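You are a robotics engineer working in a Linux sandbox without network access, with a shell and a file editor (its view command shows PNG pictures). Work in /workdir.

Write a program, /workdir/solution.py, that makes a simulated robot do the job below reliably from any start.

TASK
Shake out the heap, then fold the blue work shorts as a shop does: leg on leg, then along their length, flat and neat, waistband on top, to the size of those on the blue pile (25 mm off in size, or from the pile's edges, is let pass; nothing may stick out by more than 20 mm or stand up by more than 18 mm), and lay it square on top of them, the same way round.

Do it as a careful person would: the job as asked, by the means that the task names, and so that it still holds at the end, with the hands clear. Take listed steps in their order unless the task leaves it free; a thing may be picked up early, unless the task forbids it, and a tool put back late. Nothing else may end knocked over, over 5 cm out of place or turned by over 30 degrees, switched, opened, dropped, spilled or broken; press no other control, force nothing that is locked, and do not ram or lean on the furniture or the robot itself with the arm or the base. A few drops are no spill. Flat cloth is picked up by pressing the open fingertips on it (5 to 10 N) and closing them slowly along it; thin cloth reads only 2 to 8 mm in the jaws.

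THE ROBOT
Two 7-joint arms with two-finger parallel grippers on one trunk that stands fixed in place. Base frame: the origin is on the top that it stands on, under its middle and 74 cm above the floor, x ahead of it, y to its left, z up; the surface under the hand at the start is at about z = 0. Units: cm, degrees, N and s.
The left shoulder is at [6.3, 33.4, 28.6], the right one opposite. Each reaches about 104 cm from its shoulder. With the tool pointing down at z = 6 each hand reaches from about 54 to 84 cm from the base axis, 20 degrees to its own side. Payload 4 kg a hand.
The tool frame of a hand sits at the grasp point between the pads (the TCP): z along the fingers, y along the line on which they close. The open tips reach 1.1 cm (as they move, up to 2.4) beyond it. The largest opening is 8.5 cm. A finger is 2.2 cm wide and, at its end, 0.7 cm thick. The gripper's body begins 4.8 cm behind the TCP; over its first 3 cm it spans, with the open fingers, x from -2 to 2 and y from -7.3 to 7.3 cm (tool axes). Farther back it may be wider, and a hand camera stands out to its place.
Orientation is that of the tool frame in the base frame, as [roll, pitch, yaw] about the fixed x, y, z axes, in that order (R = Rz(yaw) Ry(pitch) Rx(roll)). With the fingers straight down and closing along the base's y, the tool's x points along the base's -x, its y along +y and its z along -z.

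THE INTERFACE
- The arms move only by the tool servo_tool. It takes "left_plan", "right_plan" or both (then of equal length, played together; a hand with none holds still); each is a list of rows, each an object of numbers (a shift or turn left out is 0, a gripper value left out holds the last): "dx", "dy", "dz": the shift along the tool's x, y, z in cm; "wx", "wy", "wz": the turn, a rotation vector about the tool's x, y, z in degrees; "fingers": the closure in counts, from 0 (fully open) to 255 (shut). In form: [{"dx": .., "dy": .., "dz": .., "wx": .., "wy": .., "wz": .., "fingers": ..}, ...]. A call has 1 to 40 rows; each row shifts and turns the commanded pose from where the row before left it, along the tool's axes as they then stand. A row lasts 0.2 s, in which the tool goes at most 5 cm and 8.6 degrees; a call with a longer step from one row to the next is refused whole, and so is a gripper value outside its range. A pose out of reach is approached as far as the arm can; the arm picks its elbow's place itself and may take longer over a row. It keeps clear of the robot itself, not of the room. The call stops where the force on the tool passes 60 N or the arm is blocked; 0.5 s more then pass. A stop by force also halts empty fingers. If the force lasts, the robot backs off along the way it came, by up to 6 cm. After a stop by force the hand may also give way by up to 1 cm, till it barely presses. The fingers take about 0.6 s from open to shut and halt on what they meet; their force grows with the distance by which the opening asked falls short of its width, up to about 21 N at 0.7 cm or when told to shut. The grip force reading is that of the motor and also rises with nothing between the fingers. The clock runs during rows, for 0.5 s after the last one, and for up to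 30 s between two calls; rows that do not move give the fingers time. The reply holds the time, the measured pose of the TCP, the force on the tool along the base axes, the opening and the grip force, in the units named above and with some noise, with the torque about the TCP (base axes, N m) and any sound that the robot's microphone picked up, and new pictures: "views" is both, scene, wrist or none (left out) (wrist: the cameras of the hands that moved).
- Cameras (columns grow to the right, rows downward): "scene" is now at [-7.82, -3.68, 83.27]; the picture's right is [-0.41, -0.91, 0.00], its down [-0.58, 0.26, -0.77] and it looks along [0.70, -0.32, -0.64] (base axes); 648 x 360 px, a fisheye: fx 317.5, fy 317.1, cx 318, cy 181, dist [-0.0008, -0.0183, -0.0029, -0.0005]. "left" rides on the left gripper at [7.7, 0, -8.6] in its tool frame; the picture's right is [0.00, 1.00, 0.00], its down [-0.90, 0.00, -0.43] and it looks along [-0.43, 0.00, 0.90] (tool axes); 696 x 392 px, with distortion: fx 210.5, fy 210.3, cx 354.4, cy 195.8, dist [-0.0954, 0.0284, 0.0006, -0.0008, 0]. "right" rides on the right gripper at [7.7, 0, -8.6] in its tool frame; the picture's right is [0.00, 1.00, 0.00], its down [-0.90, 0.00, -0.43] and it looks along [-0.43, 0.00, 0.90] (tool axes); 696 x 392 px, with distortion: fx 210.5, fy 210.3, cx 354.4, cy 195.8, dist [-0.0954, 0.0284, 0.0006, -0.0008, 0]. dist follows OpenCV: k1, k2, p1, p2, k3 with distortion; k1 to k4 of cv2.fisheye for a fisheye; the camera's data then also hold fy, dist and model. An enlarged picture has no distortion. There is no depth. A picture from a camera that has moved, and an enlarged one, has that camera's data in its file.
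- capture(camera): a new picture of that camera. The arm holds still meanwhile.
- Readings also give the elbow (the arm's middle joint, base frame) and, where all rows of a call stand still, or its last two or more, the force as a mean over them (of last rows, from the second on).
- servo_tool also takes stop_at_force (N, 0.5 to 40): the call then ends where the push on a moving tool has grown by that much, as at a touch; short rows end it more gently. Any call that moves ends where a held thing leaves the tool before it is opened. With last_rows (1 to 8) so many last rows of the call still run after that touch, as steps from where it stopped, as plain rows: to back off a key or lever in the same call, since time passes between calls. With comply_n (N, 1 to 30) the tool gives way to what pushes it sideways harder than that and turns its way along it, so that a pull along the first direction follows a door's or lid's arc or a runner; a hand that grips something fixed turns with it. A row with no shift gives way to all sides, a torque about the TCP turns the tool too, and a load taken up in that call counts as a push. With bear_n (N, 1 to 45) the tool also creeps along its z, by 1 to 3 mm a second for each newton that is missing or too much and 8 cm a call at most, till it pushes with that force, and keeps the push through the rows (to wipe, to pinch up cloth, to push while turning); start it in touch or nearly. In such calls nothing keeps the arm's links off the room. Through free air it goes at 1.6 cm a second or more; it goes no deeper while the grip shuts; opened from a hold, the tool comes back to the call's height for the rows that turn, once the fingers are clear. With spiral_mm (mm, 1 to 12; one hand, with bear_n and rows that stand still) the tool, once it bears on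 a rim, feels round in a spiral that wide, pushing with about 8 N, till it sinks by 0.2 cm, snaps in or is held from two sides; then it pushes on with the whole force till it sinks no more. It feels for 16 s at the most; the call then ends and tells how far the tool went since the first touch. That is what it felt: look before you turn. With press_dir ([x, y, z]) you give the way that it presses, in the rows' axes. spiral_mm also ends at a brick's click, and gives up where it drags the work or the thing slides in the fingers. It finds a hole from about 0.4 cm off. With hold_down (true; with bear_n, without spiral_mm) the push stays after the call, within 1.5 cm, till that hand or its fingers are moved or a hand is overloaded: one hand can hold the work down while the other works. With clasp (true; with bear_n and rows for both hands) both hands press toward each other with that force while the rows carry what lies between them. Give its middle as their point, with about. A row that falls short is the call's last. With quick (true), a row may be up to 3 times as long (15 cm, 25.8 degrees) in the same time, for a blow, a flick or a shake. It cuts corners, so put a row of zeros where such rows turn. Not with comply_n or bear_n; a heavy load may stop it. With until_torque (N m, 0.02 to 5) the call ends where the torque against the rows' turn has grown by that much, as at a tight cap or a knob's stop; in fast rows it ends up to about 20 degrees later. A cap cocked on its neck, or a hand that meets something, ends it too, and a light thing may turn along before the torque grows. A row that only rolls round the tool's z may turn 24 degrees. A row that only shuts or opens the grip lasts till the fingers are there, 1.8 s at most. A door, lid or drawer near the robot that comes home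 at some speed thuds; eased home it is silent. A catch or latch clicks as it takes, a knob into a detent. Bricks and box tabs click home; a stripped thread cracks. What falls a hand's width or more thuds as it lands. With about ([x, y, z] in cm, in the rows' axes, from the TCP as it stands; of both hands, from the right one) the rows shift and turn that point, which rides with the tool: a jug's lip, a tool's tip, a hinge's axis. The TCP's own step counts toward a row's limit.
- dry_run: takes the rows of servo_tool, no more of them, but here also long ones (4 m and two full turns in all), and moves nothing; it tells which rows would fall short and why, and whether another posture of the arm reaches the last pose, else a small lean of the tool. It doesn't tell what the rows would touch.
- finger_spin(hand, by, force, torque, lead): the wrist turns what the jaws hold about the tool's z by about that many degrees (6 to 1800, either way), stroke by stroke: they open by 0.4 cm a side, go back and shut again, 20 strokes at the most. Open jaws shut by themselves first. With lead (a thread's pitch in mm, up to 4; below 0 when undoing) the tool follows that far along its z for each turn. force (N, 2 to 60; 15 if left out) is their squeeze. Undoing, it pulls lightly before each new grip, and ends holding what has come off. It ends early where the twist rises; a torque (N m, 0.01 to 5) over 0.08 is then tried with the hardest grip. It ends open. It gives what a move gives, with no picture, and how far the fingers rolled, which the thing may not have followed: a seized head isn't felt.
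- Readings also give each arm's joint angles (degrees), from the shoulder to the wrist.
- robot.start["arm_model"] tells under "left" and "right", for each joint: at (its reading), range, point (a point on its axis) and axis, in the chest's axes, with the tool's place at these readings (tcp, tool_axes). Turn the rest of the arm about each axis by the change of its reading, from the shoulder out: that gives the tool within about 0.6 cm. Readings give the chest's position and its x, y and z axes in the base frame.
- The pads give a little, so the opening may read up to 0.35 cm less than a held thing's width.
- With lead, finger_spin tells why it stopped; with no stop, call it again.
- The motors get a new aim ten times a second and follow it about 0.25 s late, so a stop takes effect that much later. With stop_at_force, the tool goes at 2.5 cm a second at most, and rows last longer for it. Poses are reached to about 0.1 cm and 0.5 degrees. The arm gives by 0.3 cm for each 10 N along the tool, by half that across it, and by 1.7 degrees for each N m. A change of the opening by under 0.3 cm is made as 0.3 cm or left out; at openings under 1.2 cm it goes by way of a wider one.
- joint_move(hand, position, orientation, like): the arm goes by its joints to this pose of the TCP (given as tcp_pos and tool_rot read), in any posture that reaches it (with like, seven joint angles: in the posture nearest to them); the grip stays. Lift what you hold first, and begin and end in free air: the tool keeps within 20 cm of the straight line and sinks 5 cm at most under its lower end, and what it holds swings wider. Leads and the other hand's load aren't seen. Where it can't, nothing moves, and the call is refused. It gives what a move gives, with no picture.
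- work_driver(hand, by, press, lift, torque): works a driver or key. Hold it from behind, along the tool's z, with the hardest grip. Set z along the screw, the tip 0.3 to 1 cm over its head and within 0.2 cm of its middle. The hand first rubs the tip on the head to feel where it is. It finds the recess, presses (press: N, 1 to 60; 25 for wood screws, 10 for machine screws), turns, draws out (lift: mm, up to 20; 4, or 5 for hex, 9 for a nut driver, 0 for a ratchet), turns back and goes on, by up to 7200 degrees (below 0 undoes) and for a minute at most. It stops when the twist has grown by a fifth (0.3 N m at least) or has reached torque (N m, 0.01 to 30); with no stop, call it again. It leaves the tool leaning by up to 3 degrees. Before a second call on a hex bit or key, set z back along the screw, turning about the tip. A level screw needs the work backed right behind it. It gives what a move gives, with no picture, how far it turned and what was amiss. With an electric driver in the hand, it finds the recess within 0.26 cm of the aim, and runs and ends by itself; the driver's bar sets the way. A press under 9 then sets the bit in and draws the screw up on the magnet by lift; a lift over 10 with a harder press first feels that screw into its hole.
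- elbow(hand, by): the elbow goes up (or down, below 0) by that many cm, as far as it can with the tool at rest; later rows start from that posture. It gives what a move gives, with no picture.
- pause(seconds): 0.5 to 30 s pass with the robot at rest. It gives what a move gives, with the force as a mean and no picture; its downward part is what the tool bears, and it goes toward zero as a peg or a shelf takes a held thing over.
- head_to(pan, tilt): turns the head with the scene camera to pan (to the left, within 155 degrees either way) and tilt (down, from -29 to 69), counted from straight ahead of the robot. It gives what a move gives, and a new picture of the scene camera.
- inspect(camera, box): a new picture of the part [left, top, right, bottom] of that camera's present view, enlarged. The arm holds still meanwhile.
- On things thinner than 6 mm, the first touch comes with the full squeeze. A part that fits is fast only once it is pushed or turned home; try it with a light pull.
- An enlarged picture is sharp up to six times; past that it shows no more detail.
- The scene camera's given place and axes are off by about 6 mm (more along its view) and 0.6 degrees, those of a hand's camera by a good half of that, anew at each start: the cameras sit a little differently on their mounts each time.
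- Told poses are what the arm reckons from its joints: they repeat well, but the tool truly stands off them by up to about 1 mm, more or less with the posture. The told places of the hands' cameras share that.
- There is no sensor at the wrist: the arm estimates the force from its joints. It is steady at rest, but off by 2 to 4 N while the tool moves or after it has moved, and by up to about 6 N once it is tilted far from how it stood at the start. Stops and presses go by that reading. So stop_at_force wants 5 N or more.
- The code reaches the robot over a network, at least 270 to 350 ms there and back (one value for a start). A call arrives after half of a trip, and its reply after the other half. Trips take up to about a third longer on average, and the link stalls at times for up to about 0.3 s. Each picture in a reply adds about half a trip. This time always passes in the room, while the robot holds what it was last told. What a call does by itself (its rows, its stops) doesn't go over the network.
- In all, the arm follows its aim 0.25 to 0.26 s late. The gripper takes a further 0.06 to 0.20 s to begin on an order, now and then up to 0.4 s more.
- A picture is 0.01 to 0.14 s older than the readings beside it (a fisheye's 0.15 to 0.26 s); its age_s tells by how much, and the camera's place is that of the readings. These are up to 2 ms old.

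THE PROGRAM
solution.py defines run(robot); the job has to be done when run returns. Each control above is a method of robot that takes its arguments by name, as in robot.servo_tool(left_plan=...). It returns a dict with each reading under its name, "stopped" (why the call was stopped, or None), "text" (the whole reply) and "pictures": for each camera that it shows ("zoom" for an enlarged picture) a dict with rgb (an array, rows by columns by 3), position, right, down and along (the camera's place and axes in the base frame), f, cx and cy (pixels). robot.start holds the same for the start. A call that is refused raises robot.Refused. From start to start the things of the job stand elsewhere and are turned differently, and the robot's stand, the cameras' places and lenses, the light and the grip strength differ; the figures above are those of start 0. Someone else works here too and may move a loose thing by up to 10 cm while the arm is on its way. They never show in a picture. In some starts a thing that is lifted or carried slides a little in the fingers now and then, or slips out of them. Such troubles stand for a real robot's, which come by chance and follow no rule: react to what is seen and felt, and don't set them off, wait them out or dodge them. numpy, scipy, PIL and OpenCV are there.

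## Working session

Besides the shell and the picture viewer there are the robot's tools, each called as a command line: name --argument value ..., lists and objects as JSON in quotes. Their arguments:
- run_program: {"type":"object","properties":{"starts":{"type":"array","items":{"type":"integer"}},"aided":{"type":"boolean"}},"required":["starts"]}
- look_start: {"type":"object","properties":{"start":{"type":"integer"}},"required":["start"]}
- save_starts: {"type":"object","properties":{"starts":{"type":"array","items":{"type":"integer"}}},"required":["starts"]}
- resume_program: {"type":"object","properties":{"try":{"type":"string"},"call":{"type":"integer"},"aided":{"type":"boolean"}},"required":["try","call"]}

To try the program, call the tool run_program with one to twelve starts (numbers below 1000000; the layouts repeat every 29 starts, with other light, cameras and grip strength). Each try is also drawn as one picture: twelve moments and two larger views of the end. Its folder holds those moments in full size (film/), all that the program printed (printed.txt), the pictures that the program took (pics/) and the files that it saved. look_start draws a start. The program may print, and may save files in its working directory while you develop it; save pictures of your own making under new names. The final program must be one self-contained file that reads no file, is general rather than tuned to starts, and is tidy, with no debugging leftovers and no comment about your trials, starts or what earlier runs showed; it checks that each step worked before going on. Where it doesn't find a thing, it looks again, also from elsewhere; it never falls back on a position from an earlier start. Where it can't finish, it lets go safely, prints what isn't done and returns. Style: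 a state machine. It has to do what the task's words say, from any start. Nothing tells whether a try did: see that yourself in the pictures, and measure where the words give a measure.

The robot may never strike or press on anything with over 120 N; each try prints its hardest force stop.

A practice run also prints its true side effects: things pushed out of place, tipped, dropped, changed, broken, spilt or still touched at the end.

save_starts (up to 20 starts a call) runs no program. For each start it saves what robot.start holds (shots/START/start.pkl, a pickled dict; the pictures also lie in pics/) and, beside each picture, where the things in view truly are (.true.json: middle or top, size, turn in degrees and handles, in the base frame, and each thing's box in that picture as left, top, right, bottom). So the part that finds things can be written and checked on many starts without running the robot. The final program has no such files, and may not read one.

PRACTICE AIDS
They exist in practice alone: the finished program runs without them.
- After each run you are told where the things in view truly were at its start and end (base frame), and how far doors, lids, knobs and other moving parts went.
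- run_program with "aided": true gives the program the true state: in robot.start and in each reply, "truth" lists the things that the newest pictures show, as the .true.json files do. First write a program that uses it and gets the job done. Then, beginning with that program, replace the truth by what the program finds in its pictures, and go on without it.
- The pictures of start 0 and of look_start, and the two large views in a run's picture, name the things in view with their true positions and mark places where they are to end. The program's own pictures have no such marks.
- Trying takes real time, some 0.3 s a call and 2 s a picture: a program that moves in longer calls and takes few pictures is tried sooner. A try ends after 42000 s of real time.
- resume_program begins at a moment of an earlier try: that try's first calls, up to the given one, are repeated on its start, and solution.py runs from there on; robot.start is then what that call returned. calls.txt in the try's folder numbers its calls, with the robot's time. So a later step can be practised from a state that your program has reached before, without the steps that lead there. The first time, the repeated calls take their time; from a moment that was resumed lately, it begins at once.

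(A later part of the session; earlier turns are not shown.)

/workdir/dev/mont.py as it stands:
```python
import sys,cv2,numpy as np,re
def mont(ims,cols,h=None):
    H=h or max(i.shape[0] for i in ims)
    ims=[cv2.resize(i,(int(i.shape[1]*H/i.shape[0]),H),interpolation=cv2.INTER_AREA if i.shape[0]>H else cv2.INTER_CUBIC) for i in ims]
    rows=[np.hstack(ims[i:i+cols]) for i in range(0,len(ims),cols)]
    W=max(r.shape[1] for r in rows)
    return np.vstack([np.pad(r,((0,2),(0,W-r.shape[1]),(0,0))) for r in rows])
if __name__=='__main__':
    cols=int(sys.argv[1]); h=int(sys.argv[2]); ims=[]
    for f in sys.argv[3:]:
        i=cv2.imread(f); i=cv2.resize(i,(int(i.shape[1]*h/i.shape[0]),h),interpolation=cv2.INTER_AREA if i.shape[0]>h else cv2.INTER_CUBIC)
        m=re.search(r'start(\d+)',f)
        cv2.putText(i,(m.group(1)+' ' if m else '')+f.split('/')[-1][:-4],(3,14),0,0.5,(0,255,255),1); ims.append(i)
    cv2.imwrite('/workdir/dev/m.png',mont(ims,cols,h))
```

run_program --starts '[0,1,4,6,8,9,10,11,13,16,18,19]' --aided true

```text
start 0: the program ran to its end; ended at 619 s after 197 calls; force stops 0; side effects: none; picture: runs/042_start0/film.png
truly, at the start (base frame, cm): blue work shorts middle [46.5, -47.0, 3.2], its own corners (two of the hem, then the upper outer ends) [[45.5, -40.8, 0.1], [39.6, -50.2, 0.1], [36.8, -49.9, 2.6], [42.6, -37.7, 0.5]], the middle of its top edge [40.1, -52.7, 4.5], 19% lying open; folded blue work shorts middle [67.9, -14.3, 2.4], turned 57.0 degrees; folded blue work shorts middle [69.0, -15.6, 0.8], turned 54.0 degrees
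truly, at the end (base frame, cm): blue work shorts middle [41.7, -8.7, 1.5], its own corners (two of the hem, then the upper outer ends) [[79.7, -2.5, 1.2], [25.5, 22.5, 1.5], [16.6, -16.1, 0.2], [47.7, -33.5, 0.2]], the middle of its top edge [34.3, -20.4, 0.1], 81% lying open
Setback: leg doesn't lie on leg
Setback: the waistband doesn't lie straight
Setback: the waistband doesn't lie straight
Setback: the waistband doesn't lie straight

start 1: the program ran to its end; ended at 802 s after 253 calls; force stops 0; side effects: none; picture: runs/042_start1/film.png
truly, at the start (base frame, cm): blue work shorts middle [51.6, -17.5, 3.2], its own corners (two of the hem, then the upper outer ends) [[47.2, -13.1, 0.1], [48.0, -24.2, 0.1], [45.5, -25.6, 2.6], [43.0, -12.3, 0.5]], the middle of its top edge [49.8, -25.9, 4.5], 20% lying open; folded blue work shorts middle [50.1, 20.1, 2.4], turned 105.0 degrees; folded blue work shorts middle [52.0, 19.7, 0.8], turned 102.0 degrees
truly, at the end (base frame, cm): blue work shorts middle [50.2, 22.7, 4.9], its own corners (two of the hem, then the upper outer ends) [[40.0, 33.6, 3.1], [42.7, 34.6, 2.7], [37.8, 22.0, 4.4], [36.7, 19.1, 4.6]], the middle of its top edge [38.1, 11.5, 4.1], 22% lying open
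Setback: leg doesn't lie on leg
Setback: a move was stopped: stopped in row 9 (left hand): the held thing left the tool; the commanded pose is now the measured one

start 4: the program ran to its end; ended at 551 s after 168 calls; force stops 1, the hardest at 73 N; side effects: none; picture: runs/042_start4/film.png
truly, at the start (base frame, cm): blue work shorts middle [67.2, -17.1, 3.2], its own corners (two of the hem, then the upper outer ends) [[61.6, -14.3, 0.1], [65.9, -24.6, 0.1], [64.1, -26.7, 2.6], [57.3, -15.0, 0.5]], the middle of its top edge [68.3, -25.6, 4.5], 19% lying open; folded blue work shorts middle [53.0, 17.5, 2.4], turned 92.0 degrees; folded blue work shorts middle [54.9, 17.8, 0.8], turned 89.0 degrees
truly, at the end (base frame, cm): blue work shorts middle [56.7, 15.7, 4.1], its own corners (two of the hem, then the upper outer ends) [[51.2, 32.1, 3.4], [54.7, 31.5, 3.3], [41.7, 21.8, 4.8], [40.5, 21.0, 3.5]], the middle of its top edge [40.3, 3.2, 3.9], 33% lying open
Setback: a move was stopped: stopped in row 1 (left hand): the force on the tool passed its limit at 73 N (the readings are from after the stop); the commanded pose is now the measured one
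Setback: the waistband doesn't lie straight

start 6: the program ran to its end; ended at 620 s after 198 calls; force stops 0; side effects: work shorts is still touched; picture: runs/042_start6/film.png
truly, at the start (base frame, cm): blue work shorts middle [67.2, -19.8, 3.2], its own corners (two of the hem, then the upper outer ends) [[61.5, -17.3, 0.1], [66.4, -27.3, 0.1], [64.7, -29.6, 2.6], [57.3, -18.2, 0.5]], the middle of its top edge [68.8, -28.2, 4.5], 19% lying open; folded blue work shorts middle [54.7, 18.7, 2.4], turned 93.0 degrees; folded blue work shorts middle [56.6, 18.9, 0.8], turned 90.0 degrees
truly, at the end (base frame, cm): blue work shorts middle [60.7, -2.4, 3.9], its own corners (two of the hem, then the upper outer ends) [[75.5, -33.6, 11.0], [58.0, 22.2, 6.2], [61.7, 24.5, 5.0], [46.4, -4.1, 2.1]], the middle of its top edge [54.4, 8.6, 4.8], 38% lying open; folded blue work shorts middle [56.6, 18.9, 0.8], turned 90.0 degrees; folded blue work shorts middle [54.6, 18.7, 2.4], turned 93.0 degrees
Setback: the waistband doesn't lie straight

start 8: the program ran to its end; ended at 605 s after 197 calls; force stops 0; side effects: work shorts is still touched; picture: runs/042_start8/film.png
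truly, at the start (base frame, cm): blue work shorts middle [65.6, -18.4, 3.2], its own corners (two of the hem, then the upper outer ends) [[61.4, -13.8, 0.1], [61.6, -24.9, 0.1], [59.1, -26.2, 2.6], [57.2, -12.8, 0.5]], the middle of its top edge [63.4, -26.8, 4.5], 19% lying open; folded blue work shorts middle [63.3, 21.0, 2.4], turned 104.0 degrees; folded blue work shorts middle [65.1, 20.7, 0.8], turned 101.0 degrees
truly, at the end (base frame, cm): blue work shorts middle [78.7, -23.9, -1.9], its own corners (two of the hem, then the upper outer ends) [[83.4, -22.9, -24.8], [83.0, -36.0, -12.3], [59.6, -22.9, 0.3], [65.4, -15.6, 1.5]], the middle of its top edge [65.9, -14.4, 11.7], 21% lying open; folded blue work shorts middle [63.3, 21.0, 2.4], turned 104.0 degrees; folded blue work shorts middle [65.1, 20.7, 0.8], turned 101.0 degrees
Setback: leg doesn't lie on leg
Setback: a move was stopped: stopped in row 3 (right hand): the held thing left the tool; the commanded pose is now the measured one

start 9: the program ran to its end; ended at 582 s after 185 calls; force stops 0; side effects: none; picture: runs/042_start9/film.png
truly, at the start (base frame, cm): blue work shorts middle [47.7, -53.5, 3.2], its own corners (two of the hem, then the upper outer ends) [[46.8, -47.3, 0.1], [40.9, -56.7, 0.1], [38.1, -56.4, 2.6], [43.8, -44.2, 0.5]], the middle of its top edge [41.4, -59.2, 4.5], 20% lying open
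truly, at the end (base frame, cm): blue work shorts middle [70.1, -25.5, 4.7], its own corners (two of the hem, then the upper outer ends) [[79.2, -10.6, 4.2], [84.2, -11.5, 2.1], [61.6, -12.1, 5.5], [64.7, -14.6, 3.3]], the middle of its top edge [53.6, -22.6, 4.2], 29% lying open
Setback: leg doesn't lie on leg

start 10: the program ran to its end; ended at 500 s after 168 calls; force stops 0; side effects: none; picture: runs/042_start10/film.png
truly, at the start (base frame, cm): blue work shorts middle [65.9, -17.0, 3.2], its own corners (two of the hem, then the upper outer ends) [[61.5, -12.6, 0.1], [62.3, -23.7, 0.1], [59.9, -25.2, 2.6], [57.3, -11.9, 0.5]], the middle of its top edge [64.2, -25.5, 4.5], 19% lying open; folded blue work shorts middle [58.5, 25.9, 2.4], turned 93.0 degrees; folded blue work shorts middle [60.4, 26.0, 0.8], turned 91.0 degrees
truly, at the end (base frame, cm): blue work shorts middle [59.8, 23.2, 4.1], its own corners (two of the hem, then the upper outer ends) [[54.9, 40.5, 4.3], [56.9, 41.1, 4.4], [45.5, 28.2, 3.7], [44.2, 25.1, 3.1]], the middle of its top edge [45.9, 8.7, 4.9], 32% lying open; folded blue work shorts middle [58.5, 25.9, 2.4], turned 93.0 degrees
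Setback: the waistband doesn't lie straight
The shorts lie folded on the pile.

start 11: the program ran to its end; ended at 506 s after 156 calls; force stops 0; side effects: none; picture: runs/042_start11/film.png
truly, at the start (base frame, cm): blue work shorts middle [67.5, -16.7, 3.2], its own corners (two of the hem, then the upper outer ends) [[62.5, -12.9, 0.1], [64.8, -23.8, 0.1], [62.6, -25.5, 2.6], [58.2, -12.7, 0.5]], the middle of its top edge [66.9, -25.2, 4.5], 19% lying open
truly, at the end (base frame, cm): blue work shorts middle [68.7, 21.6, 4.2], its own corners (two of the hem, then the upper outer ends) [[65.1, 34.3, 3.5], [58.2, 35.2, 4.1], [50.9, 22.6, 4.1], [53.9, 23.3, 4.4]], the middle of its top edge [55.8, 6.1, 4.9], 32% lying open
The shorts lie folded on the pile.

start 13: the program ran to its end; ended at 510 s after 187 calls; force stops 0; side effects: work shorts is still touched; picture: runs/042_start13/film.png
truly, at the start (base frame, cm): blue work shorts middle [53.5, -19.4, 3.2], its own corners (two of the hem, then the upper outer ends) [[49.5, -14.6, 0.1], [49.3, -25.8, 0.1], [46.7, -27.0, 2.6], [45.4, -13.5, 0.5]], the middle of its top edge [51.0, -27.7, 4.5], 19% lying open; folded blue work shorts middle [46.0, 19.9, 2.4], turned 86.0 degrees; folded blue work shorts middle [48.0, 19.5, 0.8], turned 84.0 degrees
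truly, at the end (base frame, cm): blue work shorts middle [68.0, -42.9, 8.5], its own corners (two of the hem, then the upper outer ends) [[80.3, -53.4, 9.3], [75.9, -54.4, 6.9], [60.1, -32.4, 1.2], [63.8, -31.2, 2.2]], the middle of its top edge [54.5, -36.5, 4.3], 17% lying open
Setback: a move was stopped: stopped in row 3 (right hand): the held thing left the tool; the commanded pose is now the measured one
Setback: the shorts aren't where they were laid
Setback: the shorts aren't where they were laid
Setback: the shorts aren't where they were laid
Setback: the shorts aren't where they were laid
Setback: the shorts aren't where they were laid
Setback: the shorts aren't where they were laid
Setback: the shorts aren't where they were laid
Setback: the shorts aren't where they were laid
Setback: the shorts aren't where they were laid
Setback: the shorts aren't where they were laid
Setback: the shorts aren't where they were laid

start 16: the program ran to its end; ended at 758 s after 232 calls; force stops 0; side effects: none; picture: runs/042_start16/film.png
truly, at the start (base frame, cm): blue work shorts middle [66.1, -17.6, 3.2], its own corners (two of the hem, then the upper outer ends) [[61.2, -13.7, 0.1], [63.3, -24.7, 0.1], [61.0, -26.4, 2.6], [57.0, -13.4, 0.5]], the middle of its top edge [65.3, -26.2, 4.5], 20% lying open; folded blue work shorts middle [56.6, 23.0, 2.4], turned 95.0 degrees; folded blue work shorts middle [58.5, 23.1, 0.8], turned 92.0 degrees
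truly, at the end (base frame, cm): blue work shorts middle [58.2, 20.4, 4.1], its own corners (two of the hem, then the upper outer ends) [[48.8, 33.8, 3.6], [52.0, 37.8, 3.8], [43.1, 24.7, 3.1], [43.7, 21.8, 3.4]], the middle of its top edge [45.1, 5.9, 5.5], 32% lying open
Setback: leg doesn't lie on leg
Setback: the waistband doesn't lie straight

start 18: the program ran to its end; ended at 337 s after 101 calls; force stops 0; side effects: none; picture: runs/042_start18/film.png
truly, at the start (base frame, cm): blue work shorts middle [66.4, -20.9, 3.2], its own corners (two of the hem, then the upper outer ends) [[62.2, -16.3, 0.1], [62.4, -27.4, 0.1], [59.9, -28.7, 2.6], [58.0, -15.3, 0.5]], the middle of its top edge [64.2, -29.2, 4.5], 19% lying open; folded blue work shorts middle [55.3, 19.8, 2.4], turned 98.0 degrees; folded blue work shorts middle [57.1, 19.7, 0.8], turned 95.0 degrees
truly, at the end (base frame, cm): blue work shorts middle [58.1, 17.6, 4.1], its own corners (two of the hem, then the upper outer ends) [[51.0, 32.6, 4.7], [52.5, 33.1, 3.7], [43.2, 22.2, 5.5], [42.3, 19.2, 3.0]], the middle of its top edge [44.0, 4.0, 5.1], 32% lying open
The shorts lie folded on the pile.

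start 19: the program ran to its end; ended at 559 s after 175 calls; force stops 0; side effects: none; picture: runs/042_start19/film.png
truly, at the start (base frame, cm): blue work shorts middle [63.7, 39.5, 3.2], its own corners (two of the hem, then the upper outer ends) [[57.6, 38.1, 0.1], [67.5, 33.0, 0.1], [67.4, 30.1, 2.6], [54.7, 34.9, 0.5]], the middle of its top edge [69.9, 33.6, 4.5], 20% lying open; folded blue work shorts middle [28.7, 59.5, 2.4], turned 135.0 degrees; folded blue work shorts middle [30.0, 61.0, 0.8], turned 132.0 degrees
truly, at the end (base frame, cm): blue work shorts middle [32.4, 61.6, 4.0], its own corners (two of the hem, then the upper outer ends) [[17.8, 69.0, 3.9], [16.7, 67.5, 4.8], [18.8, 54.5, 3.4], [19.4, 56.0, 5.7]], the middle of its top edge [29.9, 41.8, 4.9], 32% lying open; folded blue work shorts middle [28.7, 59.5, 2.4], turned 135.0 degrees; folded blue work shorts middle [30.0, 61.0, 0.8], turned 132.0 degrees
Setback: the waistband doesn't lie straight
The shorts lie folded on the pile.
```

```bash
cd /workdir && python3 dev/brief.py 042
```

```text
## 0 L63.3@64 r:W0+10/0.68 trueL59 | s49.0 | pair@93 l:H0+4/0.71 r:W0+10/0.65 | s54.0 | pair@120 l:H0+4/0.68 r:H1+1/0.48 | pair [-24.   7.] [ 68.  -16.5] 10.0 0.6 | s53.9 | pair@138 l:H0+3/0.68 r:H1+1/0.48 | whang@156 l:W1+3/0.95 r:W0+3/0.44 | open@167 open0.81 top4.6 | NOTE ends -0.2 [45.75,46.25] | NOTE gap 7.2 at 42.9 -0.6 | NOTE gap 3.0 at 42.9 -0.6 | hhang@207 l:H1+23/0.48 r:W1+17/0.56 | NOTE halved 0.299 [ 27.1 -20.8] 13.2 area 1043 seam [0.092 3.42  5.82 ] | halved@217 open0.45 top3.8 | SETBACK leg doesn't lie on leg | L57.1@248 l:H0+18/0.32 trueL58 | s53.8 | pair@278 l:H0+12/0.32 r:H1+1/0.44 | s53.8 | pair@307 l:W1+2/0.77 r:H1+1/0.44 | pair [-15.   2.] [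 66.5 -36. ] 0.0 0.1 | s53.9 | pair@330 l:W1+2/0.77 r:H1+1/0.44 | L67.7@350 r:H1+1/0.44 trueL67 | s54.1 | pair@380 l:H0+3/0.83 r:H1+1/0.44 | whang@397 l:W1+3/0.53 r:W0+3/0.8 | open@408 open0.87 top4.2 | SETBACK the waistband doesn't lie straight | L71.0@454 r:H1+3/0.44 trueL68 | s53.9 | pair@485 l:H0+4/0.68 r:H1+3/0.44 | whang@509 l:W1+2/0.68 r:W0+3/0.48 | open@520 open0.88 top4.1 | SETBACK the waistband doesn't lie straight | L68.5@549 r:H0+3/0.44 trueL70 | s54.0 | pair@580 l:H1+4/0.41 r:H0+3/0.44 | whang@597 l:W0+4/0.48 r:W1+3/0.53 | open@608 open0.81 top5.4 | SETBACK the waistband doesn't lie straight
## 1 L54.2@56 r:W1+9/0.61 trueL61 | s53.6 | pair@93 l:H1+4/0.75 r:W1+12/0.61 | pair [-14.   0.] [ 68. -12.] 30.0 6.1 | s53.3 | pair@109 l:H1+4/0.71 r:W1+13/0.61 | pair [-18.   0.] [68. -9.] 30.0 6.5 | s45.9 | pair@126 l:H1+4/0.68 r:W1+12/0.51 | pair [-21.   0.] [68. -9.] 30.0 6.4 | s38.1 | pair@142 l:H1+4/0.65 r:W1+13/0.51 | s40.7 | pair@173 l:W0+3/0.51 r:W1+14/0.54 | s41.3 | pair@202 l:W0+3/0.51 r:H1+3/0.37 | s53.9 | pair@232 l:W0+3/0.51 r:H0+3/0.37 | s53.9 | pair@262 l:H1+2/0.68 r:H0+3/0.37 | pair [-36.   0.] [68.  -4.5] 20.0 1.3 | s46.0 | pair@278 l:H1+2/0.65 r:H0+3/0.37 | whang@297 l:W0+3/0.85 r:W1+4/1.05 | open@307 open0.84 top4.5 | NOTE ends -0.8 [45.5,43.75] | NOTE gap 5.5 at 41.1 -0.8 | NOTE gap 1.2 at 41.1 -0.6 | hhang@338 l:W0+16/0.31 r:H0+23/1.09 | NOTE halved 0.139 [ 21.  -10.6] -39.3 area 1118 seam [0.095 4.38  3.1  ] | halved@347 open0.47 top5.4 | SETBACK leg doesn't lie on leg | L70.5@378 r:H1+4/0.17 trueL72 | s53.9 | pair@408 l:H0+1/0.68 r:H1+4/0.17 | pair [-14.   0.] [ 68. -12.] 30.0 6.2 | s53.9 | pair@426 l:H0+1/0.68 r:H1+4/0.17 | pair [-19.   0.] [68. -9.] 30.0 6.4 | s46.0 | pair@442 l:H0+1/0.68 r:H1+4/0.17 | s50.3 | pair@472 l:H0+1/0.68 r:H1+17/0.65 |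 s42.0 | pair@502 l:W0+2/0.48 r:H1+18/0.61 | s54.1 | pair@535 l:W0+2/0.48 r:H0+2/0.31 | s53.9 | pair@566 l:H1+8/0.51 r:H0+2/0.31 | pair [-36.   0.] [68.  -4.5] 20.0 1.3 | s45.9 | pair@581 l:H1+8/0.48 r:H0+2/0.31 | whang@598 l:W0+2/1.09 r:W1+2/0.41 | open@610 open0.79 top6.0 | NOTE ends 1.6 [43.25,44.75] | NOTE gap 7.0 at 40.6 2.1 | NOTE gap 3.2 at 40.6 2.0 | open@644 open0.75 top6.0 | NOTE ends 0 [0,0] | whang@672 l:W0+2/0.48 r:W1+2/0.92 | open@683 open0.79 top5.2 | NOTE ends 0.5 [45.25,45.25] | NOTE gap 5.8 at 42.1 0.6 | NOTE gap 2.0 at 42.1 0.9 | hhang@722 l:W0+16/0.65 r:H1+24/0.48 | NOTE halved 0.068 [ 17.9 -17.2] -31.3 area 1148 seam [0.087 5.5   4.22 ] | halved@732 open0.48 top3.7 | fhang@751 l:H1+18/0.71 r:W0+27/0.48 | FINAL placed own [[15.2,5.3],[15.5,2.2],[3.2,12.4],[2.5,14.3],[-12.4,15.5]] z [3.4,3.3,5.9,4.6] top 6.8 quad [[-15.6,-9.9],[12.5,-13.9],[16.3,4.7],[-13.4,15.5]] | SETBACK a move was stopped: stopped in row 9 (left hand): the held thing le
## 4 L64.6@55 r:W0+12/0.45 trueL62 | s54.0 | pair@87 l:H0+2/0.35 r:W0+7/0.45 | s54.0 | pair@115 l:H0+2/0.35 r:H1+7/0.72 | whang@134 l:W1+3/0.35 r:W0+3/1.0 | SHORT 2.6 time: 139.1 | left_tcp_pos: [41.21, 23.62, 5.91] | left_tool_rot: | SETBACK a move was stopped: stopped in row 1 (left hand): the force on the  | L54.9@158 l:W1+3/0.35 trueL65 | s53.9 | pair@190 l:W1+3/0.33 r:H1+1/0.35 | s53.9 | pair@218 l:H0+3/0.33 r:H1+1/0.35 | whang@237 l:W1+3/0.47 r:W0+3/1.0 | open@250 open0.86 top5.0 | SETBACK the waistband doesn't lie straight | L58.6@284 r:W1+7/0.55 trueL62 | s54.0 | pair@322 l:H1+3/0.4 r:W1+7/0.55 | s54.0 | pair@355 l:H1+3/0.4 r:H0+3/0.28 | whang@375 l:W0+3/0.65 r:W1+3/0.33 | open@385 open0.87 top4.9 | NOTE ends 1.6 [44.75,43.25] | NOTE gap 8.0 at 40.6 1.9 | NOTE gap 3.8 at 40.6 2.2 | hhang@425 l:W0+17/0.53 r:H1+26/0.35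 | NOTE halved 0.094 [ 22.2 -12.8] -38.4 area 1184 seam [0.101 5.02  4.54 ] | halved@435 open0.49 top3.3 | NOTE halved 0.116 [ 22.4 -12.9] -38.4 area 1156 seam [0.1  4.86 5.02] | halved@454 open0.48 top3.5 | NOTE halved 0.120 [ 22.4 -13. ] -38.2 area 1150 seam [0.098 4.86  4.86 ] | halved@473 open0.48 top3.5 | fhang@494 l:H1+15/0.65 r:W0+29/0.65 | FINAL placed own [[15.7,2.9],[14.8,-1.5],[5.2,12.9],[4.6,14.1],[-12.9,14.5]] z [3.8,3.4,5.5,3.8] top 6.9 quad [[14.4,-14.7],[16.6,2.1],[-12.9,14.5],[-14.7,-11.2]] | NOTE done [-15.2 -15.8] [15.8 15.1] seam [0.083 3.9   3.9  ] | FINAL final own [[15.8,3.1],[15.1,-0.4],[5.6,12.8],[4.8,14],[-12.9,14.5]] z [3.4,3.3,4.8,3.5] top 5.9 quad [[14.4,-15.4],[16.8,2.3],[-12.9,14.5],[-13.8,-12.7]]
## 6 L48.7@60 r:W1+6/0.47 trueL59 | L55.0@87 l:H1+1/0.43 trueL66 | s54.1 | pair@122 l:H1+1/0.43 r:H0+3/0.28 | pair [-18.   0.] [ 72.5 -10.5] 30.0 1.5 | s53.9 | pair@141 l:H1+1/0.43 r:H0+3/0.28 | pair [-21.   0.] [72.5 -9. ] 30.0 1.5 | s46.1 | pair@156 l:H1+1/0.43 r:H0+3/0.28 | pair [-23.   0.] [68.  -7.5] 30.0 1.4 | s38.0 | pair@173 l:H1+1/0.43 r:H0+3/0.28 | s38.2 | pair@201 l:H1+2/0.43 r:W0+3/0.47 | s53.9 | pair@233 l:H1+2/0.43 r:H0+7/0.4 | s41.3 | pair@258 l:W0+9/0.59 r:H0+8/0.4 | s53.9 | pair@287 l:H1+4/0.4 r:H0+8/0.4 | L68.9@307 l:H1+4/0.4 trueL69 | s54.0 | pair@338 l:H1+4/0.4 r:W1+7/0.68 | s47.1 | pair@366 l:H1+4/0.4 r:H0+15/0.4 | s50.9 | pair@391 l:H1+3/0.31 r:W1+2/1.05 | s53.9 | pair@423 l:H1+3/0.31 r:H0+3/0.37 | pair [-36.   0.] [ 71.  -10.5] 10.0 0.2 | s46.0 | pair@441 l:H1+3/0.31 r:H0+3/0.37 | whang@463 l:W0+3/0.65 r:W1+2/0.43 | open@474 open0.76 top5.6 | NOTE ends 2.5 [41.5,42.75] | whang@497 l:W0+2/0.68 r:W1+3/0.43 | open@510 open0.78 top5.3 | NOTE ends 0 [0,0] | whang@527 l:W0+4/0.71 r:W1+3/0.47 | open@539 open0.75 top5.6 | SETBACK the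 waistband doesn't lie straight | L59.7@572 r:H0+3/0.53 trueL69 | s53.9 | pair@604 l:H1+3/0.37 r:H0+3/0.53
## 8 L51.8@60 r:W1+8/0.41 trueL59 | s49.6 | pair@92 l:H1+5/0.72 r:W1+7/0.41 | pair [-21.   0.] [ 69.5 -12. ] 10.0 0.1 | s46.0 | pair@106 l:H1+5/0.67 r:W1+7/0.41 | pair [-22.   0.] [ 71. -12.] 10.0 0.0 | s37.9 | pair@122 l:H1+5/0.67 r:W1+8/0.41 | s37.2 | pair@146 l:W0+3/0.49 r:W1+7/0.41 | s40.0 | pair@177 l:W0+3/0.49 r:H1+2/0.35 | SHORT 14.8 time: 184.3 | left_tcp_pos: [38.9, -14.78, 13.81] | left_tool_ro | s54.0 | pair@213 l:H0+1/0.41 r:H1+2/0.35 | pair [-39.   0.] [ 75.5 -16.5] 0.0 0.0 | s46.1 | pair@229 l:H0+2/0.41 r:H1+2/0.32 | whang@253 l:W1+3/0.52 r:W0+2/0.67 | open@264 open0.85 top4.8 | NOTE ends 0.0 [43.75,45] | NOTE gap 6.5 at 41.1 0.0 | NOTE gap 1.0 at 41.1 0.0 | hhang@295 l:W1+16/0.55 r:H0+23/0.41 | NOTE halved 0.062 [21.8 -8. ] -47.7 area 1118 seam [0.113 3.74  3.74 ] | halved@306 open0.47 top4.0 | NOTE halved 1.438 [ -3.4 -40.7] -20.2 area 1109 seam [ 0.  11.9 11.9] | halved@332 open0.47 top4.4 | SETBACK leg doesn't lie on leg | SETBACK a move was stopped: stopped in row 3 (right hand): the held thing l | L48.9@389 r:H1+2/0.64 trueL42 | L52.0@419 l:W1+10/0.41 trueL57 | s47.5 | pair@447 l:W1+10/0.35 r:H0+2/0.67 | s41.5 | pair@470 l:W1+8/0.35 r:H0+13/0.43 | pair [-9. 17.] [ 74. -21.] 10.0 0.8 | s41.2 | pair@487 l:W1+11/0.35 r:H0+17/0.43 | s42.1 | pair@514 l:W0+2/0.41 r:H1+10/0.43 | s42.2 | pair@539 l:W1+2/0.49 r:H0+14/0.43 | s35.0 | pair@566 l:W0+1/0.81 r:H0+15/0.43 | L45.2@585 r:H0+19/0.43 trueL42
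## 9 L51.9@53 r:H0+19/0.48 trueL48 | s37.2 | pair@84 l:W1+9/0.56 r:H0+15/0.44 | pair [-16.  -2.] [ 66.5 -33. ] 0.0 0.0 | s37.0 | pair@100 l:W1+8/0.56 r:H0+14/0.44 | L46.5@118 l:W1+8/0.52 trueL52 | L71.1@144 r:H1+2/0.36 trueL69 | s53.8 | pair@178 l:H0+2/0.4 r:H1+2/0.32 | whang@196 l:W1+3/0.44 r:W0+2/0.8 | open@209 open0.86 top5.0 | NOTE ends -1.1 [46,44.5] | NOTE gap 5.8 at 41.9 -1.2 | NOTE gap 1.5 at 41.9 -1.0 | hhang@244 l:H0+24/0.36 r:W0+17/0.48 | NOTE halved 0.183 [ 33.1 -25.7] 34.1 area 1211 seam [0.394 4.38  3.58 ] | halved@255 open0.5 top4.5 | SETBACK leg doesn't lie on leg | L51.2@284 r:W1+16/0.24 trueL58 | s52.0 | pair@314 l:H0+2/0.32 r:W1+15/0.24 | pair [-6.  2.] [69.5  0. ] 20.0 1.3 | s52.2 | pair@330 l:H0+2/0.32 r:W1+15/0.24 | s53.9 | pair@361 l:H1+2/0.32 r:W1+15/0.24 | pair [-8.  2.] [69.5  0. ] 20.0 1.3 | s53.9 | pair@376 l:H1+3/0.32 r:W1+14/0.24 | s54.0 | pair@404 l:H1+3/0.32 r:H0+2/0.44 | whang@426 l:W0+3/0.48 r:W1+2/0.68 | open@437 open0.86 top4.9 | NOTE ends -1.2 [45,43.5] | NOTE gap 7.8 at 40.9 -1.4 | NOTE gap 5.0 at 40.9 -1.6 | NOTE gap 1.0 at 40.9 -1.6 | hhang@483 l:H0+24/0.48 r:W1+17/0.8 | NOTE halved 0.087 [ 40.7 -29.1] 42.7 area 1184 seam [0.076 5.18  4.38 ] | halved@494 open0.49 top4.7 | fhang@511 l:H1+19/0.52 r:W1+26/0.48 | FINAL placed own [[13.6,4.1],[16.8,0.2],[5.5,11.5],[0.6,10.8],[-12.1,12.9]] z [4.5,2.8,4,3.5] top 7.7 quad [[11.9,-15.6],[17.2,0.2],[-13.1,12.9],[-16.6,-10]] | NOTE done [-17.1 -13.2] [16.6 15.9] seam [0.019 1.5   1.98 ] | FINAL final own [[13.4,4.4],[16.4,0.3],[-0.3,15.6],[0.2,11.6],[-13.3,13.6]] z [4.2,2.1,5.5,3.3] top 8.6 quad [[14.5,-9.5],[14.4,4.1],[-15.9,14.4],[-16.5,-8.5]]
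## 10 L65.6@54 r:W0+10/0.63 trueL60 | s54.0 | pair@85 l:H0+1/0.35 r:W0+10/0.59 | s54.0 | pair@114 l:H0+1/0.35 r:H1+1/0.53 | whang@132 l:W1+3/1.01 r:W0+2/0.56 | open@142 open0.89 top5.1 | SETBACK the waistband doesn't lie straight | L67.6@169 r:H1+3/0.63 trueL65 | s53.9 | pair@204 l:W1+3/0.59 r:H1+4/0.59 | s54.0 | pair@233 l:H0+2/0.32 r:H1+3/0.59 | pair [-38.   0.] [ 77.  -13.5] 0.0 0.0 | s46.0 | pair@248 l:H0+2/0.32 r:H1+3/0.59 | pair [-40.   0.] [ 77.  -13.5] 0.0 0.0 | s38.2 | pair@263 l:H0+2/0.32 r:H1+3/0.59 | s42.7 | pair@294 l:H0+2/0.28 r:W1+3/0.59 | s54.0 | pair@319 l:H1+0/0.49 r:W1+3/0.53 | s53.8 | pair@346 l:H1+0/0.49 r:H0+2/0.45 | whang@364 l:W0+3/0.49 r:W1+3/0.38 | open@375 open0.86 top4.5 | NOTE ends 1.0 [42.75,43] | NOTE gap 8.8 at 39.8 1.1 | NOTE gap 4.5 at 39.8 1.4 | NOTE gap 1.5 at 39.8 1.6 | hhang@415 l:W1+17/0.94 r:H1+23/0.38 | NOTE halved 0.038 [ 22.2 -12.2] -39.7 area 1093 seam [0.077 5.5   4.54 ] | halved@426 open0.45 top3.9 | fhang@444 l:H1+17/0.56 r:W0+27/0.77 | FINAL placed own [[14.5,2.5],[14.6,-0.1],[3,12.5],[-0.2,14.4],[-16.3,13.4]] z [4.7,4.8,4.3,3.3] top 7.6 quad [[11.2,-14.2],[15.3,2.9],[-16.3,13.4],[-16.6,-10.1]] | NOTE done [-16.6 -13.5] [16.2 14.5] seam [0.087 5.18  3.42 ] | FINAL final own [[14.8,2.8],[15.3,0.8],[3,12.9],[-0.1,14.3],[-16.5,13.5]] z [4.3,4.4,3.7,3.1] top 6.1 quad [[-16.9,-10.2],[11.9,-14],[15.9,3.3],[-16.5,13.5]]
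## 11 L53.3@58 r:W1+8/0.63 trueL60 | s53.9 | pair@95 l:H1+1/0.51 r:W1+8/0.63 | s39.7 | pair@120 l:H1+1/0.51 r:W0+3/0.48 | s53.8 | pair@150 l:H0+4/0.72 r:W0+3/0.48 | s54.0 | pair@184 l:H0+3/0.69 r:H1+0/0.48 | s53.8 | pair@208 l:H0+3/0.69 r:W0+4/0.69 | L62.4@228 r:W0+4/0.69 trueL62 | s54.1 | pair@260 l:H0+2/0.39 r:W0+4/0.63 | s54.0 | pair@289 l:H0+2/0.39 r:H1+2/0.48 | whang@309 l:W1+2/0.45 r:W0+3/0.6 | open@322 open0.83 top5.1 | NOTE ends 0.2 [43,44.5] | NOTE gap 9.0 at 40.4 0.5 | NOTE gap 5.2 at 40.4 0.9 | NOTE gap 1.5 at 40.4 1.1 | hhang@371 l:W1+16/0.39 r:H0+24/0.39 | NOTE halved 0.053 [22.9 -7.1] -50.5 area 1071 seam [0.123 4.38  4.22 ] | halved@380 open0.44 top4.1 | NOTE halved 0.056 [22.8 -7.3] -49.7 area 1052 seam [0.12 3.9  4.86] | halved@399 open0.43 top4.0 | NOTE halved 0.062 [23.1 -6.9] -50.4 area 1050 seam [0.121 3.74  5.18 ] | halved@422 open0.43 top3.8 | fhang@447 l:H0+15/0.6 r:W1+27/0.72 | FINAL placed own [[10.4,-1.3],[13.2,2.9],[1.7,15.1],[2.2,11.6],[-14.7,13.7]] z [3.4,4.4,4.9,4.8] top 7.6 quad [[-15,-12.4],[11.1,-14.7],[14.1,2.6],[-15.1,14.6]] | NOTE done [-15.7 -15.3] [14.3 14.8] seam [0.098 4.54  4.38 ] | FINAL final own [[10.1,-1.4],[12.4,5.1],[1.6,14.9],[1.7,11.8],[-15.5,13.5]] z [3.5,4.1,4.1,4.4] top 6.8 quad [[-15.4,-13.9],[11.1,-15.9],[13.4,4.6],[-16.2,13.8]]
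## 13 L57.8@52 r:W0+10/0.67 trueL60 | s54.0 | pair@88 l:H0+2/0.41 r:W0+10/0.63 | s54.0 | pair@119 l:H0+2/0.41 r:H1+7/0.15 | whang@136 l:W1+3/0.93 r:W0+3/0.48 | open@147 open0.86 top5.0 | NOTE ends 0.8 [45.5,45] | NOTE gap 5.5 at 42.1 0.8 | NOTE gap 1.0 at 42.1 0.8 | hhang@181 l:W0+18/0.7 r:H1+24/0.44 | NOTE halved 0.120 [20.2 -7.9] -42.4 area 1142 seam [0.128 3.74  4.06 ] | halved@191 open0.48 top5.3 | SETBACK a move was stopped: stopped in row 3 (right hand): the held thing l | L51.1@262 r:H0+19/0.59 trueL46 | SETBACK the shorts aren't where they were laid | L48.9@284 r:H0+19/0.48 trueL45 | SETBACK the shorts aren't where they were laid | L53.5@302 r:H0+20/0.48 trueL45 | SETBACK the shorts aren't where they were laid | L52.9@324 r:H0+19/0.48 trueL46 | SETBACK the shorts aren't where they were laid | L49.1@353 r:H0+19/0.48 trueL46 | SETBACK the shorts aren't where they were laid | L53.2@376 r:H0+20/0.48 trueL45 | SETBACK the shorts aren't where they were laid | L53.3@400 r:H0+20/0.44 trueL46 | SETBACK the shorts aren't where they were laid | L50.8@426 r:H0+19/0.44 trueL46 | SETBACK the shorts aren't where they were laid | L52.8@450 r:H0+20/0.44 trueL46 | SETBACK the shorts aren't where they were laid | L47.0@476 r:H0+20/0.44 trueL46 | SETBACK the shorts aren't where they were laid | L50.9@501 r:H0+20/0.44 trueL46 | SETBACK the shorts aren't where they were laid
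## 16 L49.2@54 r:W1+7/0.49 trueL59 | L68.0@79 l:H1+3/0.4 trueL64 | s54.1 | pair@115 l:H1+3/0.4 r:H0+3/0.4 | whang@138 l:W0+3/0.49 r:W1+2/0.36 | open@148 open0.9 top4.3 | NOTE ends 0.5 [45.25,43.25] | NOTE gap 6.5 at 40.6 0.5 | NOTE gap 2.2 at 40.6 0.9 | open@188 open0.86 top4.2 | NOTE ends 0 [0,0] | whang@211 l:W0+3/0.59 r:W1+2/0.59 | open@223 open0.9 top4.2 | NOTE ends 0.1 [45,44.25] | NOTE gap 5.2 at 41.5 0.2 | NOTE gap 3.0 at 41.5 0.5 | open@263 open0.85 top4.2 | NOTE ends 0 [0,0] | whang@284 l:W0+2/0.49 r:W1+2/0.89 | open@297 open0.88 top5.0 | NOTE ends 1.5 [44.5,44] | NOTE gap 6.0 at 41.1 1.5 | NOTE gap 1.2 at 41.1 1.4 | hhang@333 l:W1+16/0.53 r:H0+24/0.43 | NOTE halved 0.103 [ 20.1 -14.9] -39.5 area 1199 seam [0.083 5.18  3.58 ] | halved@343 open0.5 top3.9 | NOTE halved 1.549 [ 12.7 -32.6] -52.1 area 1169 seam [ 0.  11.9 11.9] | halved@361 open0.49 top4.4 | SETBACK leg doesn't lie on leg | L57.5@385 r:W0+12/0.92 trueL60 | s53.7 | pair@414 l:H0+2/0.36 r:W0+11/0.92 | s54.0 | pair@442 l:H0+2/0.36 r:H1+3/0.33 | whang@460 l:W1+3/0.4 r:W0+3/0.43 | open@471 open0.84 top6.0 | NOTE ends 2.5 [41.5,39] | whang@493 l:W1+2/0.73 r:W0+2/0.49 | open@504 open0.86 top5.5 | SETBACK the waistband doesn't lie straight | L68.7@538 r:H0+6/0.4 trueL65 | s53.9 | pair@568 l:W0+4/0.63 r:H0+6/0.4 | s53.9 | pair@593 l:H1+3/0.36 r:H0+6/0.4 | whang@616 l:W0+3/0.63 r:W1+1/0.43 | open@629 open0.88 top4.2 | NOTE ends -0.4 [44,43] | NOTE gap 7.5 at 40.4 -0.6 | NOTE gap 3.0 at 40.4 -0.1 | hhang@667 l:W1+17/0.82 r:H0+25/0.49 | NOTE halved 0.085 [ 20.8 -14.8] -37.7 area 1174 seam [0.092 5.02  3.74 ] | halved@677 open0.49 top3.8 | fhang@701 l:H1+18/0.49 r:W1+27/0.43 | FINAL placed own [[11.6,6.4],[14.5,3.5],[4,12.5],[-0.1,12.9],[-13.6,13]] z [3.7,3.7,4,4.4] top 7.7 quad [[-15.5,-11.8],[12.9,-13.1],[12.9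,6.4],[-14.3,13.3]] | NOTE done [-16.2 -14. ] [15.8 13.8] seam [0.08 5.34 2.94] | FINAL final own [[11.4,6.8],[15.1,3.3],[2.9,13.3],[-0.1,13],[-16,12.9]] z [3.6,3.8,3.1,3.4] top 6.2 quad [[-15.4,-12.8],[13.2,-13.1],[12.7,6.7],[-15.9,13.2]]
## 18 L48.4@54 r:W1+7/0.52 trueL59 | L71.3@82 l:H1+3/0.36 trueL72 | s54.0 | pair@112 l:H1+4/0.28 r:H0+1/0.48 | whang@134 l:W0+2/0.44 r:W1+2/0.68 | open@146 open0.89 top4.4 | NOTE ends 1.0 [44.75,44.5] | NOTE gap 7.8 at 41.5 1.4 | NOTE gap 4.5 at 41.5 1.6 | NOTE gap 2.2 at 41.5 1.8 | hhang@198 l:W1+17/0.68 r:H0+24/0.4 | NOTE halved 0.096 [ 21.6 -11.4] -40.2 area 1203 seam [0.091 5.34  4.54 ] | halved@209 open0.49 top3.7 | NOTE halved 0.100 [ 22.8 -11.1] -39.8 area 1156 seam [0.288 1.66  1.66 ] | halved@237 open0.48 top3.5 | NOTE halved 0.107 [ 23.2 -11.1] -40.4 area 1153 seam [0.306 1.66  1.66 ] | halved@255 open0.48 top3.5 | fhang@280 l:H0+16/0.88 r:W1+28/0.64 | FINAL placed own [[12.8,2.3],[14,1.2],[5.1,12.4],[1.6,13.4],[-12.8,14]] z [6,4.7,5.3,3.2] top 7.2 quad [[-15.7,-11.5],[13.3,-14.3],[13.6,3.2],[-12.9,14.6]] | NOTE done [-15.5 -14.8] [14.6 13.7] seam [0.072 5.18  5.18 ] | FINAL final own [[13.7,2.9],[14,1.4],[4.5,12.1],[1.7,13.4],[-13.6,13.8]] z [4.7,3.7,5.5,3] top 6.2 quad [[-15.6,-12.4],[13.3,-14.9],[14.9,2.7],[-14.4,14]]
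## 19 L44.0@54 l:W1+2/1.05 trueL52 | L62.9@81 r:H1+3/0.47 trueL66 | s53.9 | pair@111 l:H0+1/0.93 r:H1+3/0.43 | pair [-19.   0.] [69.5 28.5] -10.0 0.1 | s46.0 | pair@127 l:H0+1/0.93 r:H1+3/0.43 | s41.2 | pair@155 l:W0+6/0.59 r:H1+3/0.43 | s53.8 | pair@182 l:W0+6/0.59 r:H0+1/0.43 | s54.0 | pair@214 l:H1+3/0.31 r:H0+1/0.4 | whang@236 l:W0+2/0.68 r:W1+1/0.47 | open@247 open0.81 top4.1 | NOTE ends -1.9 [43,42.25] | whang@268 l:W0+2/1.05 r:W1+0/0.65 | open@279 open0.77 top3.8 | SETBACK the waistband doesn't lie straight | L70.7@308 l:H0+10/0.31 trueL62 | s52.9 | pair@340 l:H0+11/0.31 r:W0+4/0.65 | s54.0 | pair@371 l:H0+11/0.31 r:H1+3/0.19 | pair [-38.   0.] [78.5 27. ] 10.0 7.0 | s46.0 | pair@386 l:H0+11/0.31 r:H1+2/0.19 | whang@408 l:W1+2/0.47 r:W0+3/0.56 | open@421 open0.81 top5.0 | NOTE ends 1.6 [44.75,43.75] | NOTE gap 7.0 at 41.1 2.1 | NOTE gap 2.0 at 41.1 2.1 | hhang@456 l:H0+26/0.37 r:W1+16/0.53 | NOTE halved 0.102 [ 43.6 -10.4] 41.8 area 1188 seam [0.11 3.58 5.98] | halved@468 open0.49 top3.9 | fhang@496 l:H0+18/0.68 r:W1+27/0.78 | FINAL placed own [[14.2,1.3],[13.8,3],[3.3,10.5],[3.9,9.3],[-12.8,12]] z [4.7,6.3,3.3,6.6] top 7.6 quad [[14.2,-15.1],[14.8,2.5],[-13.2,12],[-14.4,-13.7]] | NOTE done [-15.1 -15.5] [15.9 13.5] seam [0.129 5.18  4.54 ] | FINAL final own [[14.4,1],[14.1,2.8],[3.5,10.5],[4.1,9.1],[-13.4,11.7]] z [3.9,4.8,3.4,5.7] top 5.9 quad [[13.2,-16.7],[15.3,2.3],[-14.3,11.7],[-14,-15.1]]
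```

```bash
cd /workdir && for s in 0 4 6 10 16 19; do echo "## $s"; grep -n -B4 -A1 "SETBACK the waistband" runs/042_start$s/log.txt | cut -c1-260; ls runs/042_start$s/*open.jpg; done
```

```text
## 0
133-band 24.2
134-  width 35.8 turns [20. 53.] off -1 cornered False whole False
135-show open t 408.1 cpu 8458 | l [40.3,55.8,25.8,-0.1,-0.0,-0.3] F[0,-1,1] w4.0 J[-12,16,29,93,-8,72,43] | r [40.1,-55.9,26.0,0.3,-0.0,0.1] F[-1,1,1] w4.0 J[-23,16,14,93,-4,72,39]
136-   T [[22.9, 28.4, 1.9], [72.6, 5.3, 1.9], [48.5, -30.4, 0.2], [14.5, -15.0, 0.6]] neck [30.4, -24.2, 0.6] top 4.2 open 0.87 box [[48.5, -30.4], [73.3, 5.7], [22.8, 28.7], [14.5, -15.0]]
137:SETBACK the waistband doesn't lie straight
138-setback t 408.1 cpu 8458 | l [40.3,55.8,25.8,-0.1,-0.0,-0.3] F[0,-1,1] w4.0 J[-12,16,29,93,-8,72,43] | r [40.1,-55.9,26.0,0.3,-0.0,0.1] F[-1,1,1] w4.0 J[-23,16,14,93,-4,72,39]
--
166-band 27.2
167-  width 36.3 turns [25. 45.] off 1 cornered False whole False
168-show open t 520.0 cpu 10694 | l [39.9,56.1,25.6,0.2,-0.1,-0.3] F[2,-1,0] w4.0 J[-15,16,26,94,-8,72,42] | r [40.1,-55.9,26.2,0.0,-0.4,-0.4] F[1,-1,2] w4.0 J[-24,15,13,93,-3,72,37]
169-   T [[28.7, 28.3, 1.2], [78.0, 0.5, 1.8], [49.6, -32.9, 0.6], [16.8, -15.2, 0.5]] neck [32.0, -25.5, 0.6] top 4.1 open 0.88 box [[49.6, -32.9], [78.3, -0.6], [28.7, 28.3], [16.8, -15.2]]
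170:SETBACK the waistband doesn't lie straight
171-setback t 520.0 cpu 10694 | l [39.9,56.1,25.6,0.2,-0.1,-0.3] F[2,-1,0] w4.0 J[-15,16,26,94,-8,72,42] | r [40.1,-55.9,26.2,0.0,-0.4,-0.4] F[1,-1,2] w4.0 J[-24,15,13,93,-3,72,37]
--
196-band 13.2
197-  width 12.7 turns [11. 45.] off -2 cornered False whole False
198-show open t 608.3 cpu 11910 | l [40.3,55.7,26.1,-0.1,-0.2,0.3] F[1,0,0] w3.96 J[-16,16,23,93,-6,72,40] | r [40.1,-56.1,26.1,-0.2,-0.2,-0.1] F[0,-1,0] w4.0 J[-10,17,32,93,-9,73,43]
199-   T [[79.7, -2.5, 1.2], [25.5, 22.5, 1.5], [16.6, -16.1, 0.2], [47.7, -33.5, 0.2]] neck [34.3, -20.4, 0.1] top 5.4 open 0.81 box [[47.7, -33.5], [79.7, -2.5], [25.5, 22.5], [16.6, -16.1]]
200:SETBACK the waistband doesn't lie straight
201-setback t 608.3 cpu 11910 | l [40.3,55.7,26.1,-0.1,-0.2,0.3] F[1,0,0] w3.96 J[-16,16,23,93,-6,72,40] | r [40.1,-56.1,26.1,-0.2,-0.2,-0.1] F[0,-1,0] w4.0 J[-10,17,32,93,-9,73,43]
runs/042_start0/v06_open.jpg
runs/042_start0/v17_open.jpg
runs/042_start0/v21_open.jpg
runs/042_start0/v25_open.jpg
## 4
74-band 27.7
75-  width 29.2 turns [25. 50.] off 2 cornered False whole False
76-show open t 250.0 cpu 4806 | l [40.0,56.0,26.1,0.2,-0.2,0.2] F[1,1,-1] w4.08 J[-2,18,43,94,-12,74,47] | r [40.0,-56.0,26.0,0.1,-0.1,0.2] F[-2,0,1] w4.0 J[-18,16,21,93,-6,72,40]
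77-   T [[77.5, 4.5, 1.1], [42.3, -33.3, 1.6], [14.0, 1.4, 0.1], [40.1, 27.4, 0.3]] neck [26.0, 16.2, 0.2] top 5.0 open 0.86 box [[77.8, 5.3], [40.1, 27.4], [14.0, 1.4], [41.4, -35.4]]
78:SETBACK the waistband doesn't lie straight
79-setback t 250.0 cpu 4806 | l [40.0,56.0,26.1,0.2,-0.2,0.2] F[1,1,-1] w4.08 J[-2,18,43,94,-12,74,47] | r [40.0,-56.0,26.0,0.1,-0.1,0.2] F[-2,0,1] w4.0 J[-18,16,21,93,-6,72,40]
runs/042_start4/v09_open.jpg
runs/042_start4/v14_open.jpg
## 6
188-band 26.8
189-  width 35.1 turns [29. 46.] off -5 cornered False whole False
190-show open t 539.6 cpu 11786 | l [40.0,55.9,26.1,0.1,-0.1,0.3] F[-1,-2,1] w4.0 J[-46,16,-16,92,5,72,29] | r [39.7,-56.1,25.9,-0.3,0.0,0.1] F[1,-2,2] w4.0 J[-7,17,37,94,-10,73,45]
191-   T [[52.7, -33.5, 1.3], [73.4, 13.4, 0.1], [33.6, 23.3, 0.2], [17.3, -8.6, 1.3]] neck [28.1, 5.3, 0.1] top 5.6 open 0.75 box [[74.6, 13.6], [33.2, 23.7], [17.3, -8.6], [52.7, -33.5]]
192:SETBACK the waistband doesn't lie straight
193-setback t 539.6 cpu 11786 | l [40.0,55.9,26.1,0.1,-0.1,0.3] F[-1,-2,1] w4.0 J[-46,16,-16,92,5,72,29] | r [39.7,-56.1,25.9,-0.3,0.0,0.1] F[1,-2,2] w4.0 J[-7,17,37,94,-10,73,45]
runs/042_start6/v18_open.jpg
runs/042_start6/v20_open.jpg
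runs/042_start6/v22_open.jpg
## 10
41-band 30.9
42-  width 35.2 turns [69. 41.] off -0 cornered False whole False
43-show open t 142.9 cpu 2414 | l [40.1,55.9,26.1,0.0,0.2,0.0] F[1,-1,1] w4.03 J[-21,15,17,93,-5,72,39] | r [40.2,-55.8,25.9,0.0,0.0,0.0] F[0,2,0] w4.03 J[-30,15,5,93,-1,72,35]
44-   T [[76.3, 3.9, 1.0], [45.0, -37.9, 1.7], [14.3, -7.0, 0.6], [35.0, 22.8, 0.8]] neck [23.7, 9.2, 0.1] top 5.1 open 0.89 box [[77.6, 4.5], [35.0, 22.8], [14.3, -7.0], [44.4, -39.7]]
45:SETBACK the waistband doesn't lie straight
46-setback t 142.9 cpu 2414 | l [40.1,55.9,26.1,0.0,0.2,0.0] F[1,-1,1] w4.03 J[-21,15,17,93,-5,72,39] | r [40.2,-55.8,25.9,0.0,0.0,0.0] F[0,2,0] w4.03 J[-30,15,5,93,-1,72,35]
runs/042_start10/v05_open.jpg
runs/042_start10/v15_open.jpg
## 16
168-band 34.5
169-  width 35.9 turns [45. 60.] off 0 cornered False whole False
170-show open t 504.3 cpu 9118 | l [39.9,56.0,26.0,0.2,-0.1,0.3] F[0,0,0] w3.99 J[-55,18,-28,92,9,72,25] | r [40.2,-55.9,26.0,0.3,0.1,-0.1] F[-2,-1,-1] w3.99 J[-1,18,44,94,-13,73,48]
171-   T [[76.0, 5.7, 2.3], [45.7, -38.5, 1.4], [14.1, -5.9, 1.1], [34.6, 23.5, 0.1]] neck [24.5, 9.0, 0.1] top 5.5 open 0.86 box [[76.2, 6.1], [35.1, 24.3], [14.0, -5.4], [45.3, -38.6]]
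172:SETBACK the waistband doesn't lie straight
173-setback t 504.3 cpu 9118 | l [39.9,56.0,26.0,0.2,-0.1,0.3] F[0,0,0] w3.99 J[-55,18,-28,92,9,72,25] | r [40.2,-55.9,26.0,0.3,0.1,-0.1] F[-2,-1,-1] w3.99 J[-1,18,44,94,-13,73,48]
runs/042_start16/v05_open.jpg
runs/042_start16/v07_open.jpg
runs/042_start16/v09_open.jpg
runs/042_start16/v11_open.jpg
runs/042_start16/v13_open.jpg
runs/042_start16/v22_open.jpg
runs/042_start16/v24_open.jpg
runs/042_start16/v29_open.jpg
## 19
83-band 23.4
84-  width 35.7 turns [47. 30.] off 1 cornered False whole False
85-show open t 279.3 cpu 5964 | l [40.0,56.1,25.9,0.1,-0.2,-0.4] F[0,0,2] w4.03 J[-4,18,42,94,-13,74,48] | r [39.7,-56.1,26.1,-0.2,-0.0,-0.1] F[0,0,0] w4.03 J[-16,15,25,94,-7,72,41]
86-   T [[70.0, 13.1, -7.7], [41.7, 48.7, 1.4], [14.2, 14.4, 0.9], [38.8, -8.5, 0.6]] neck [26.7, 2.7, 0.2] top 3.8 open 0.77 box [[41.7, 48.7], [14.2, 14.4], [44.4, -11.4], [71.2, 11.5]]
87:SETBACK the waistband doesn't lie straight
88-setback t 279.3 cpu 5964 | l [40.0,56.1,25.9,0.1,-0.2,-0.4] F[0,0,2] w4.03 J[-4,18,42,94,-13,74,48] | r [39.7,-56.1,26.1,-0.2,-0.0,-0.1] F[0,0,0] w4.03 J[-16,15,25,94,-7,72,41]
runs/042_start19/v09_open.jpg
runs/042_start19/v11_open.jpg
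runs/042_start19/v17_open.jpg
```

```bash
cd /workdir && python3 dev/mont.py 3 500 runs/042_start0/v17_open.jpg runs/042_start0/v21_open.jpg runs/042_start0/v25_open.jpg runs/042_start4/v09_open.jpg runs/042_start6/v22_open.jpg runs/042_start10/v05_open.jpg runs/042_start16/v24_open.jpg runs/042_start19/v11_open.jpg runs/042_start6/v20_open.jpg
```

```text
(no output)
```

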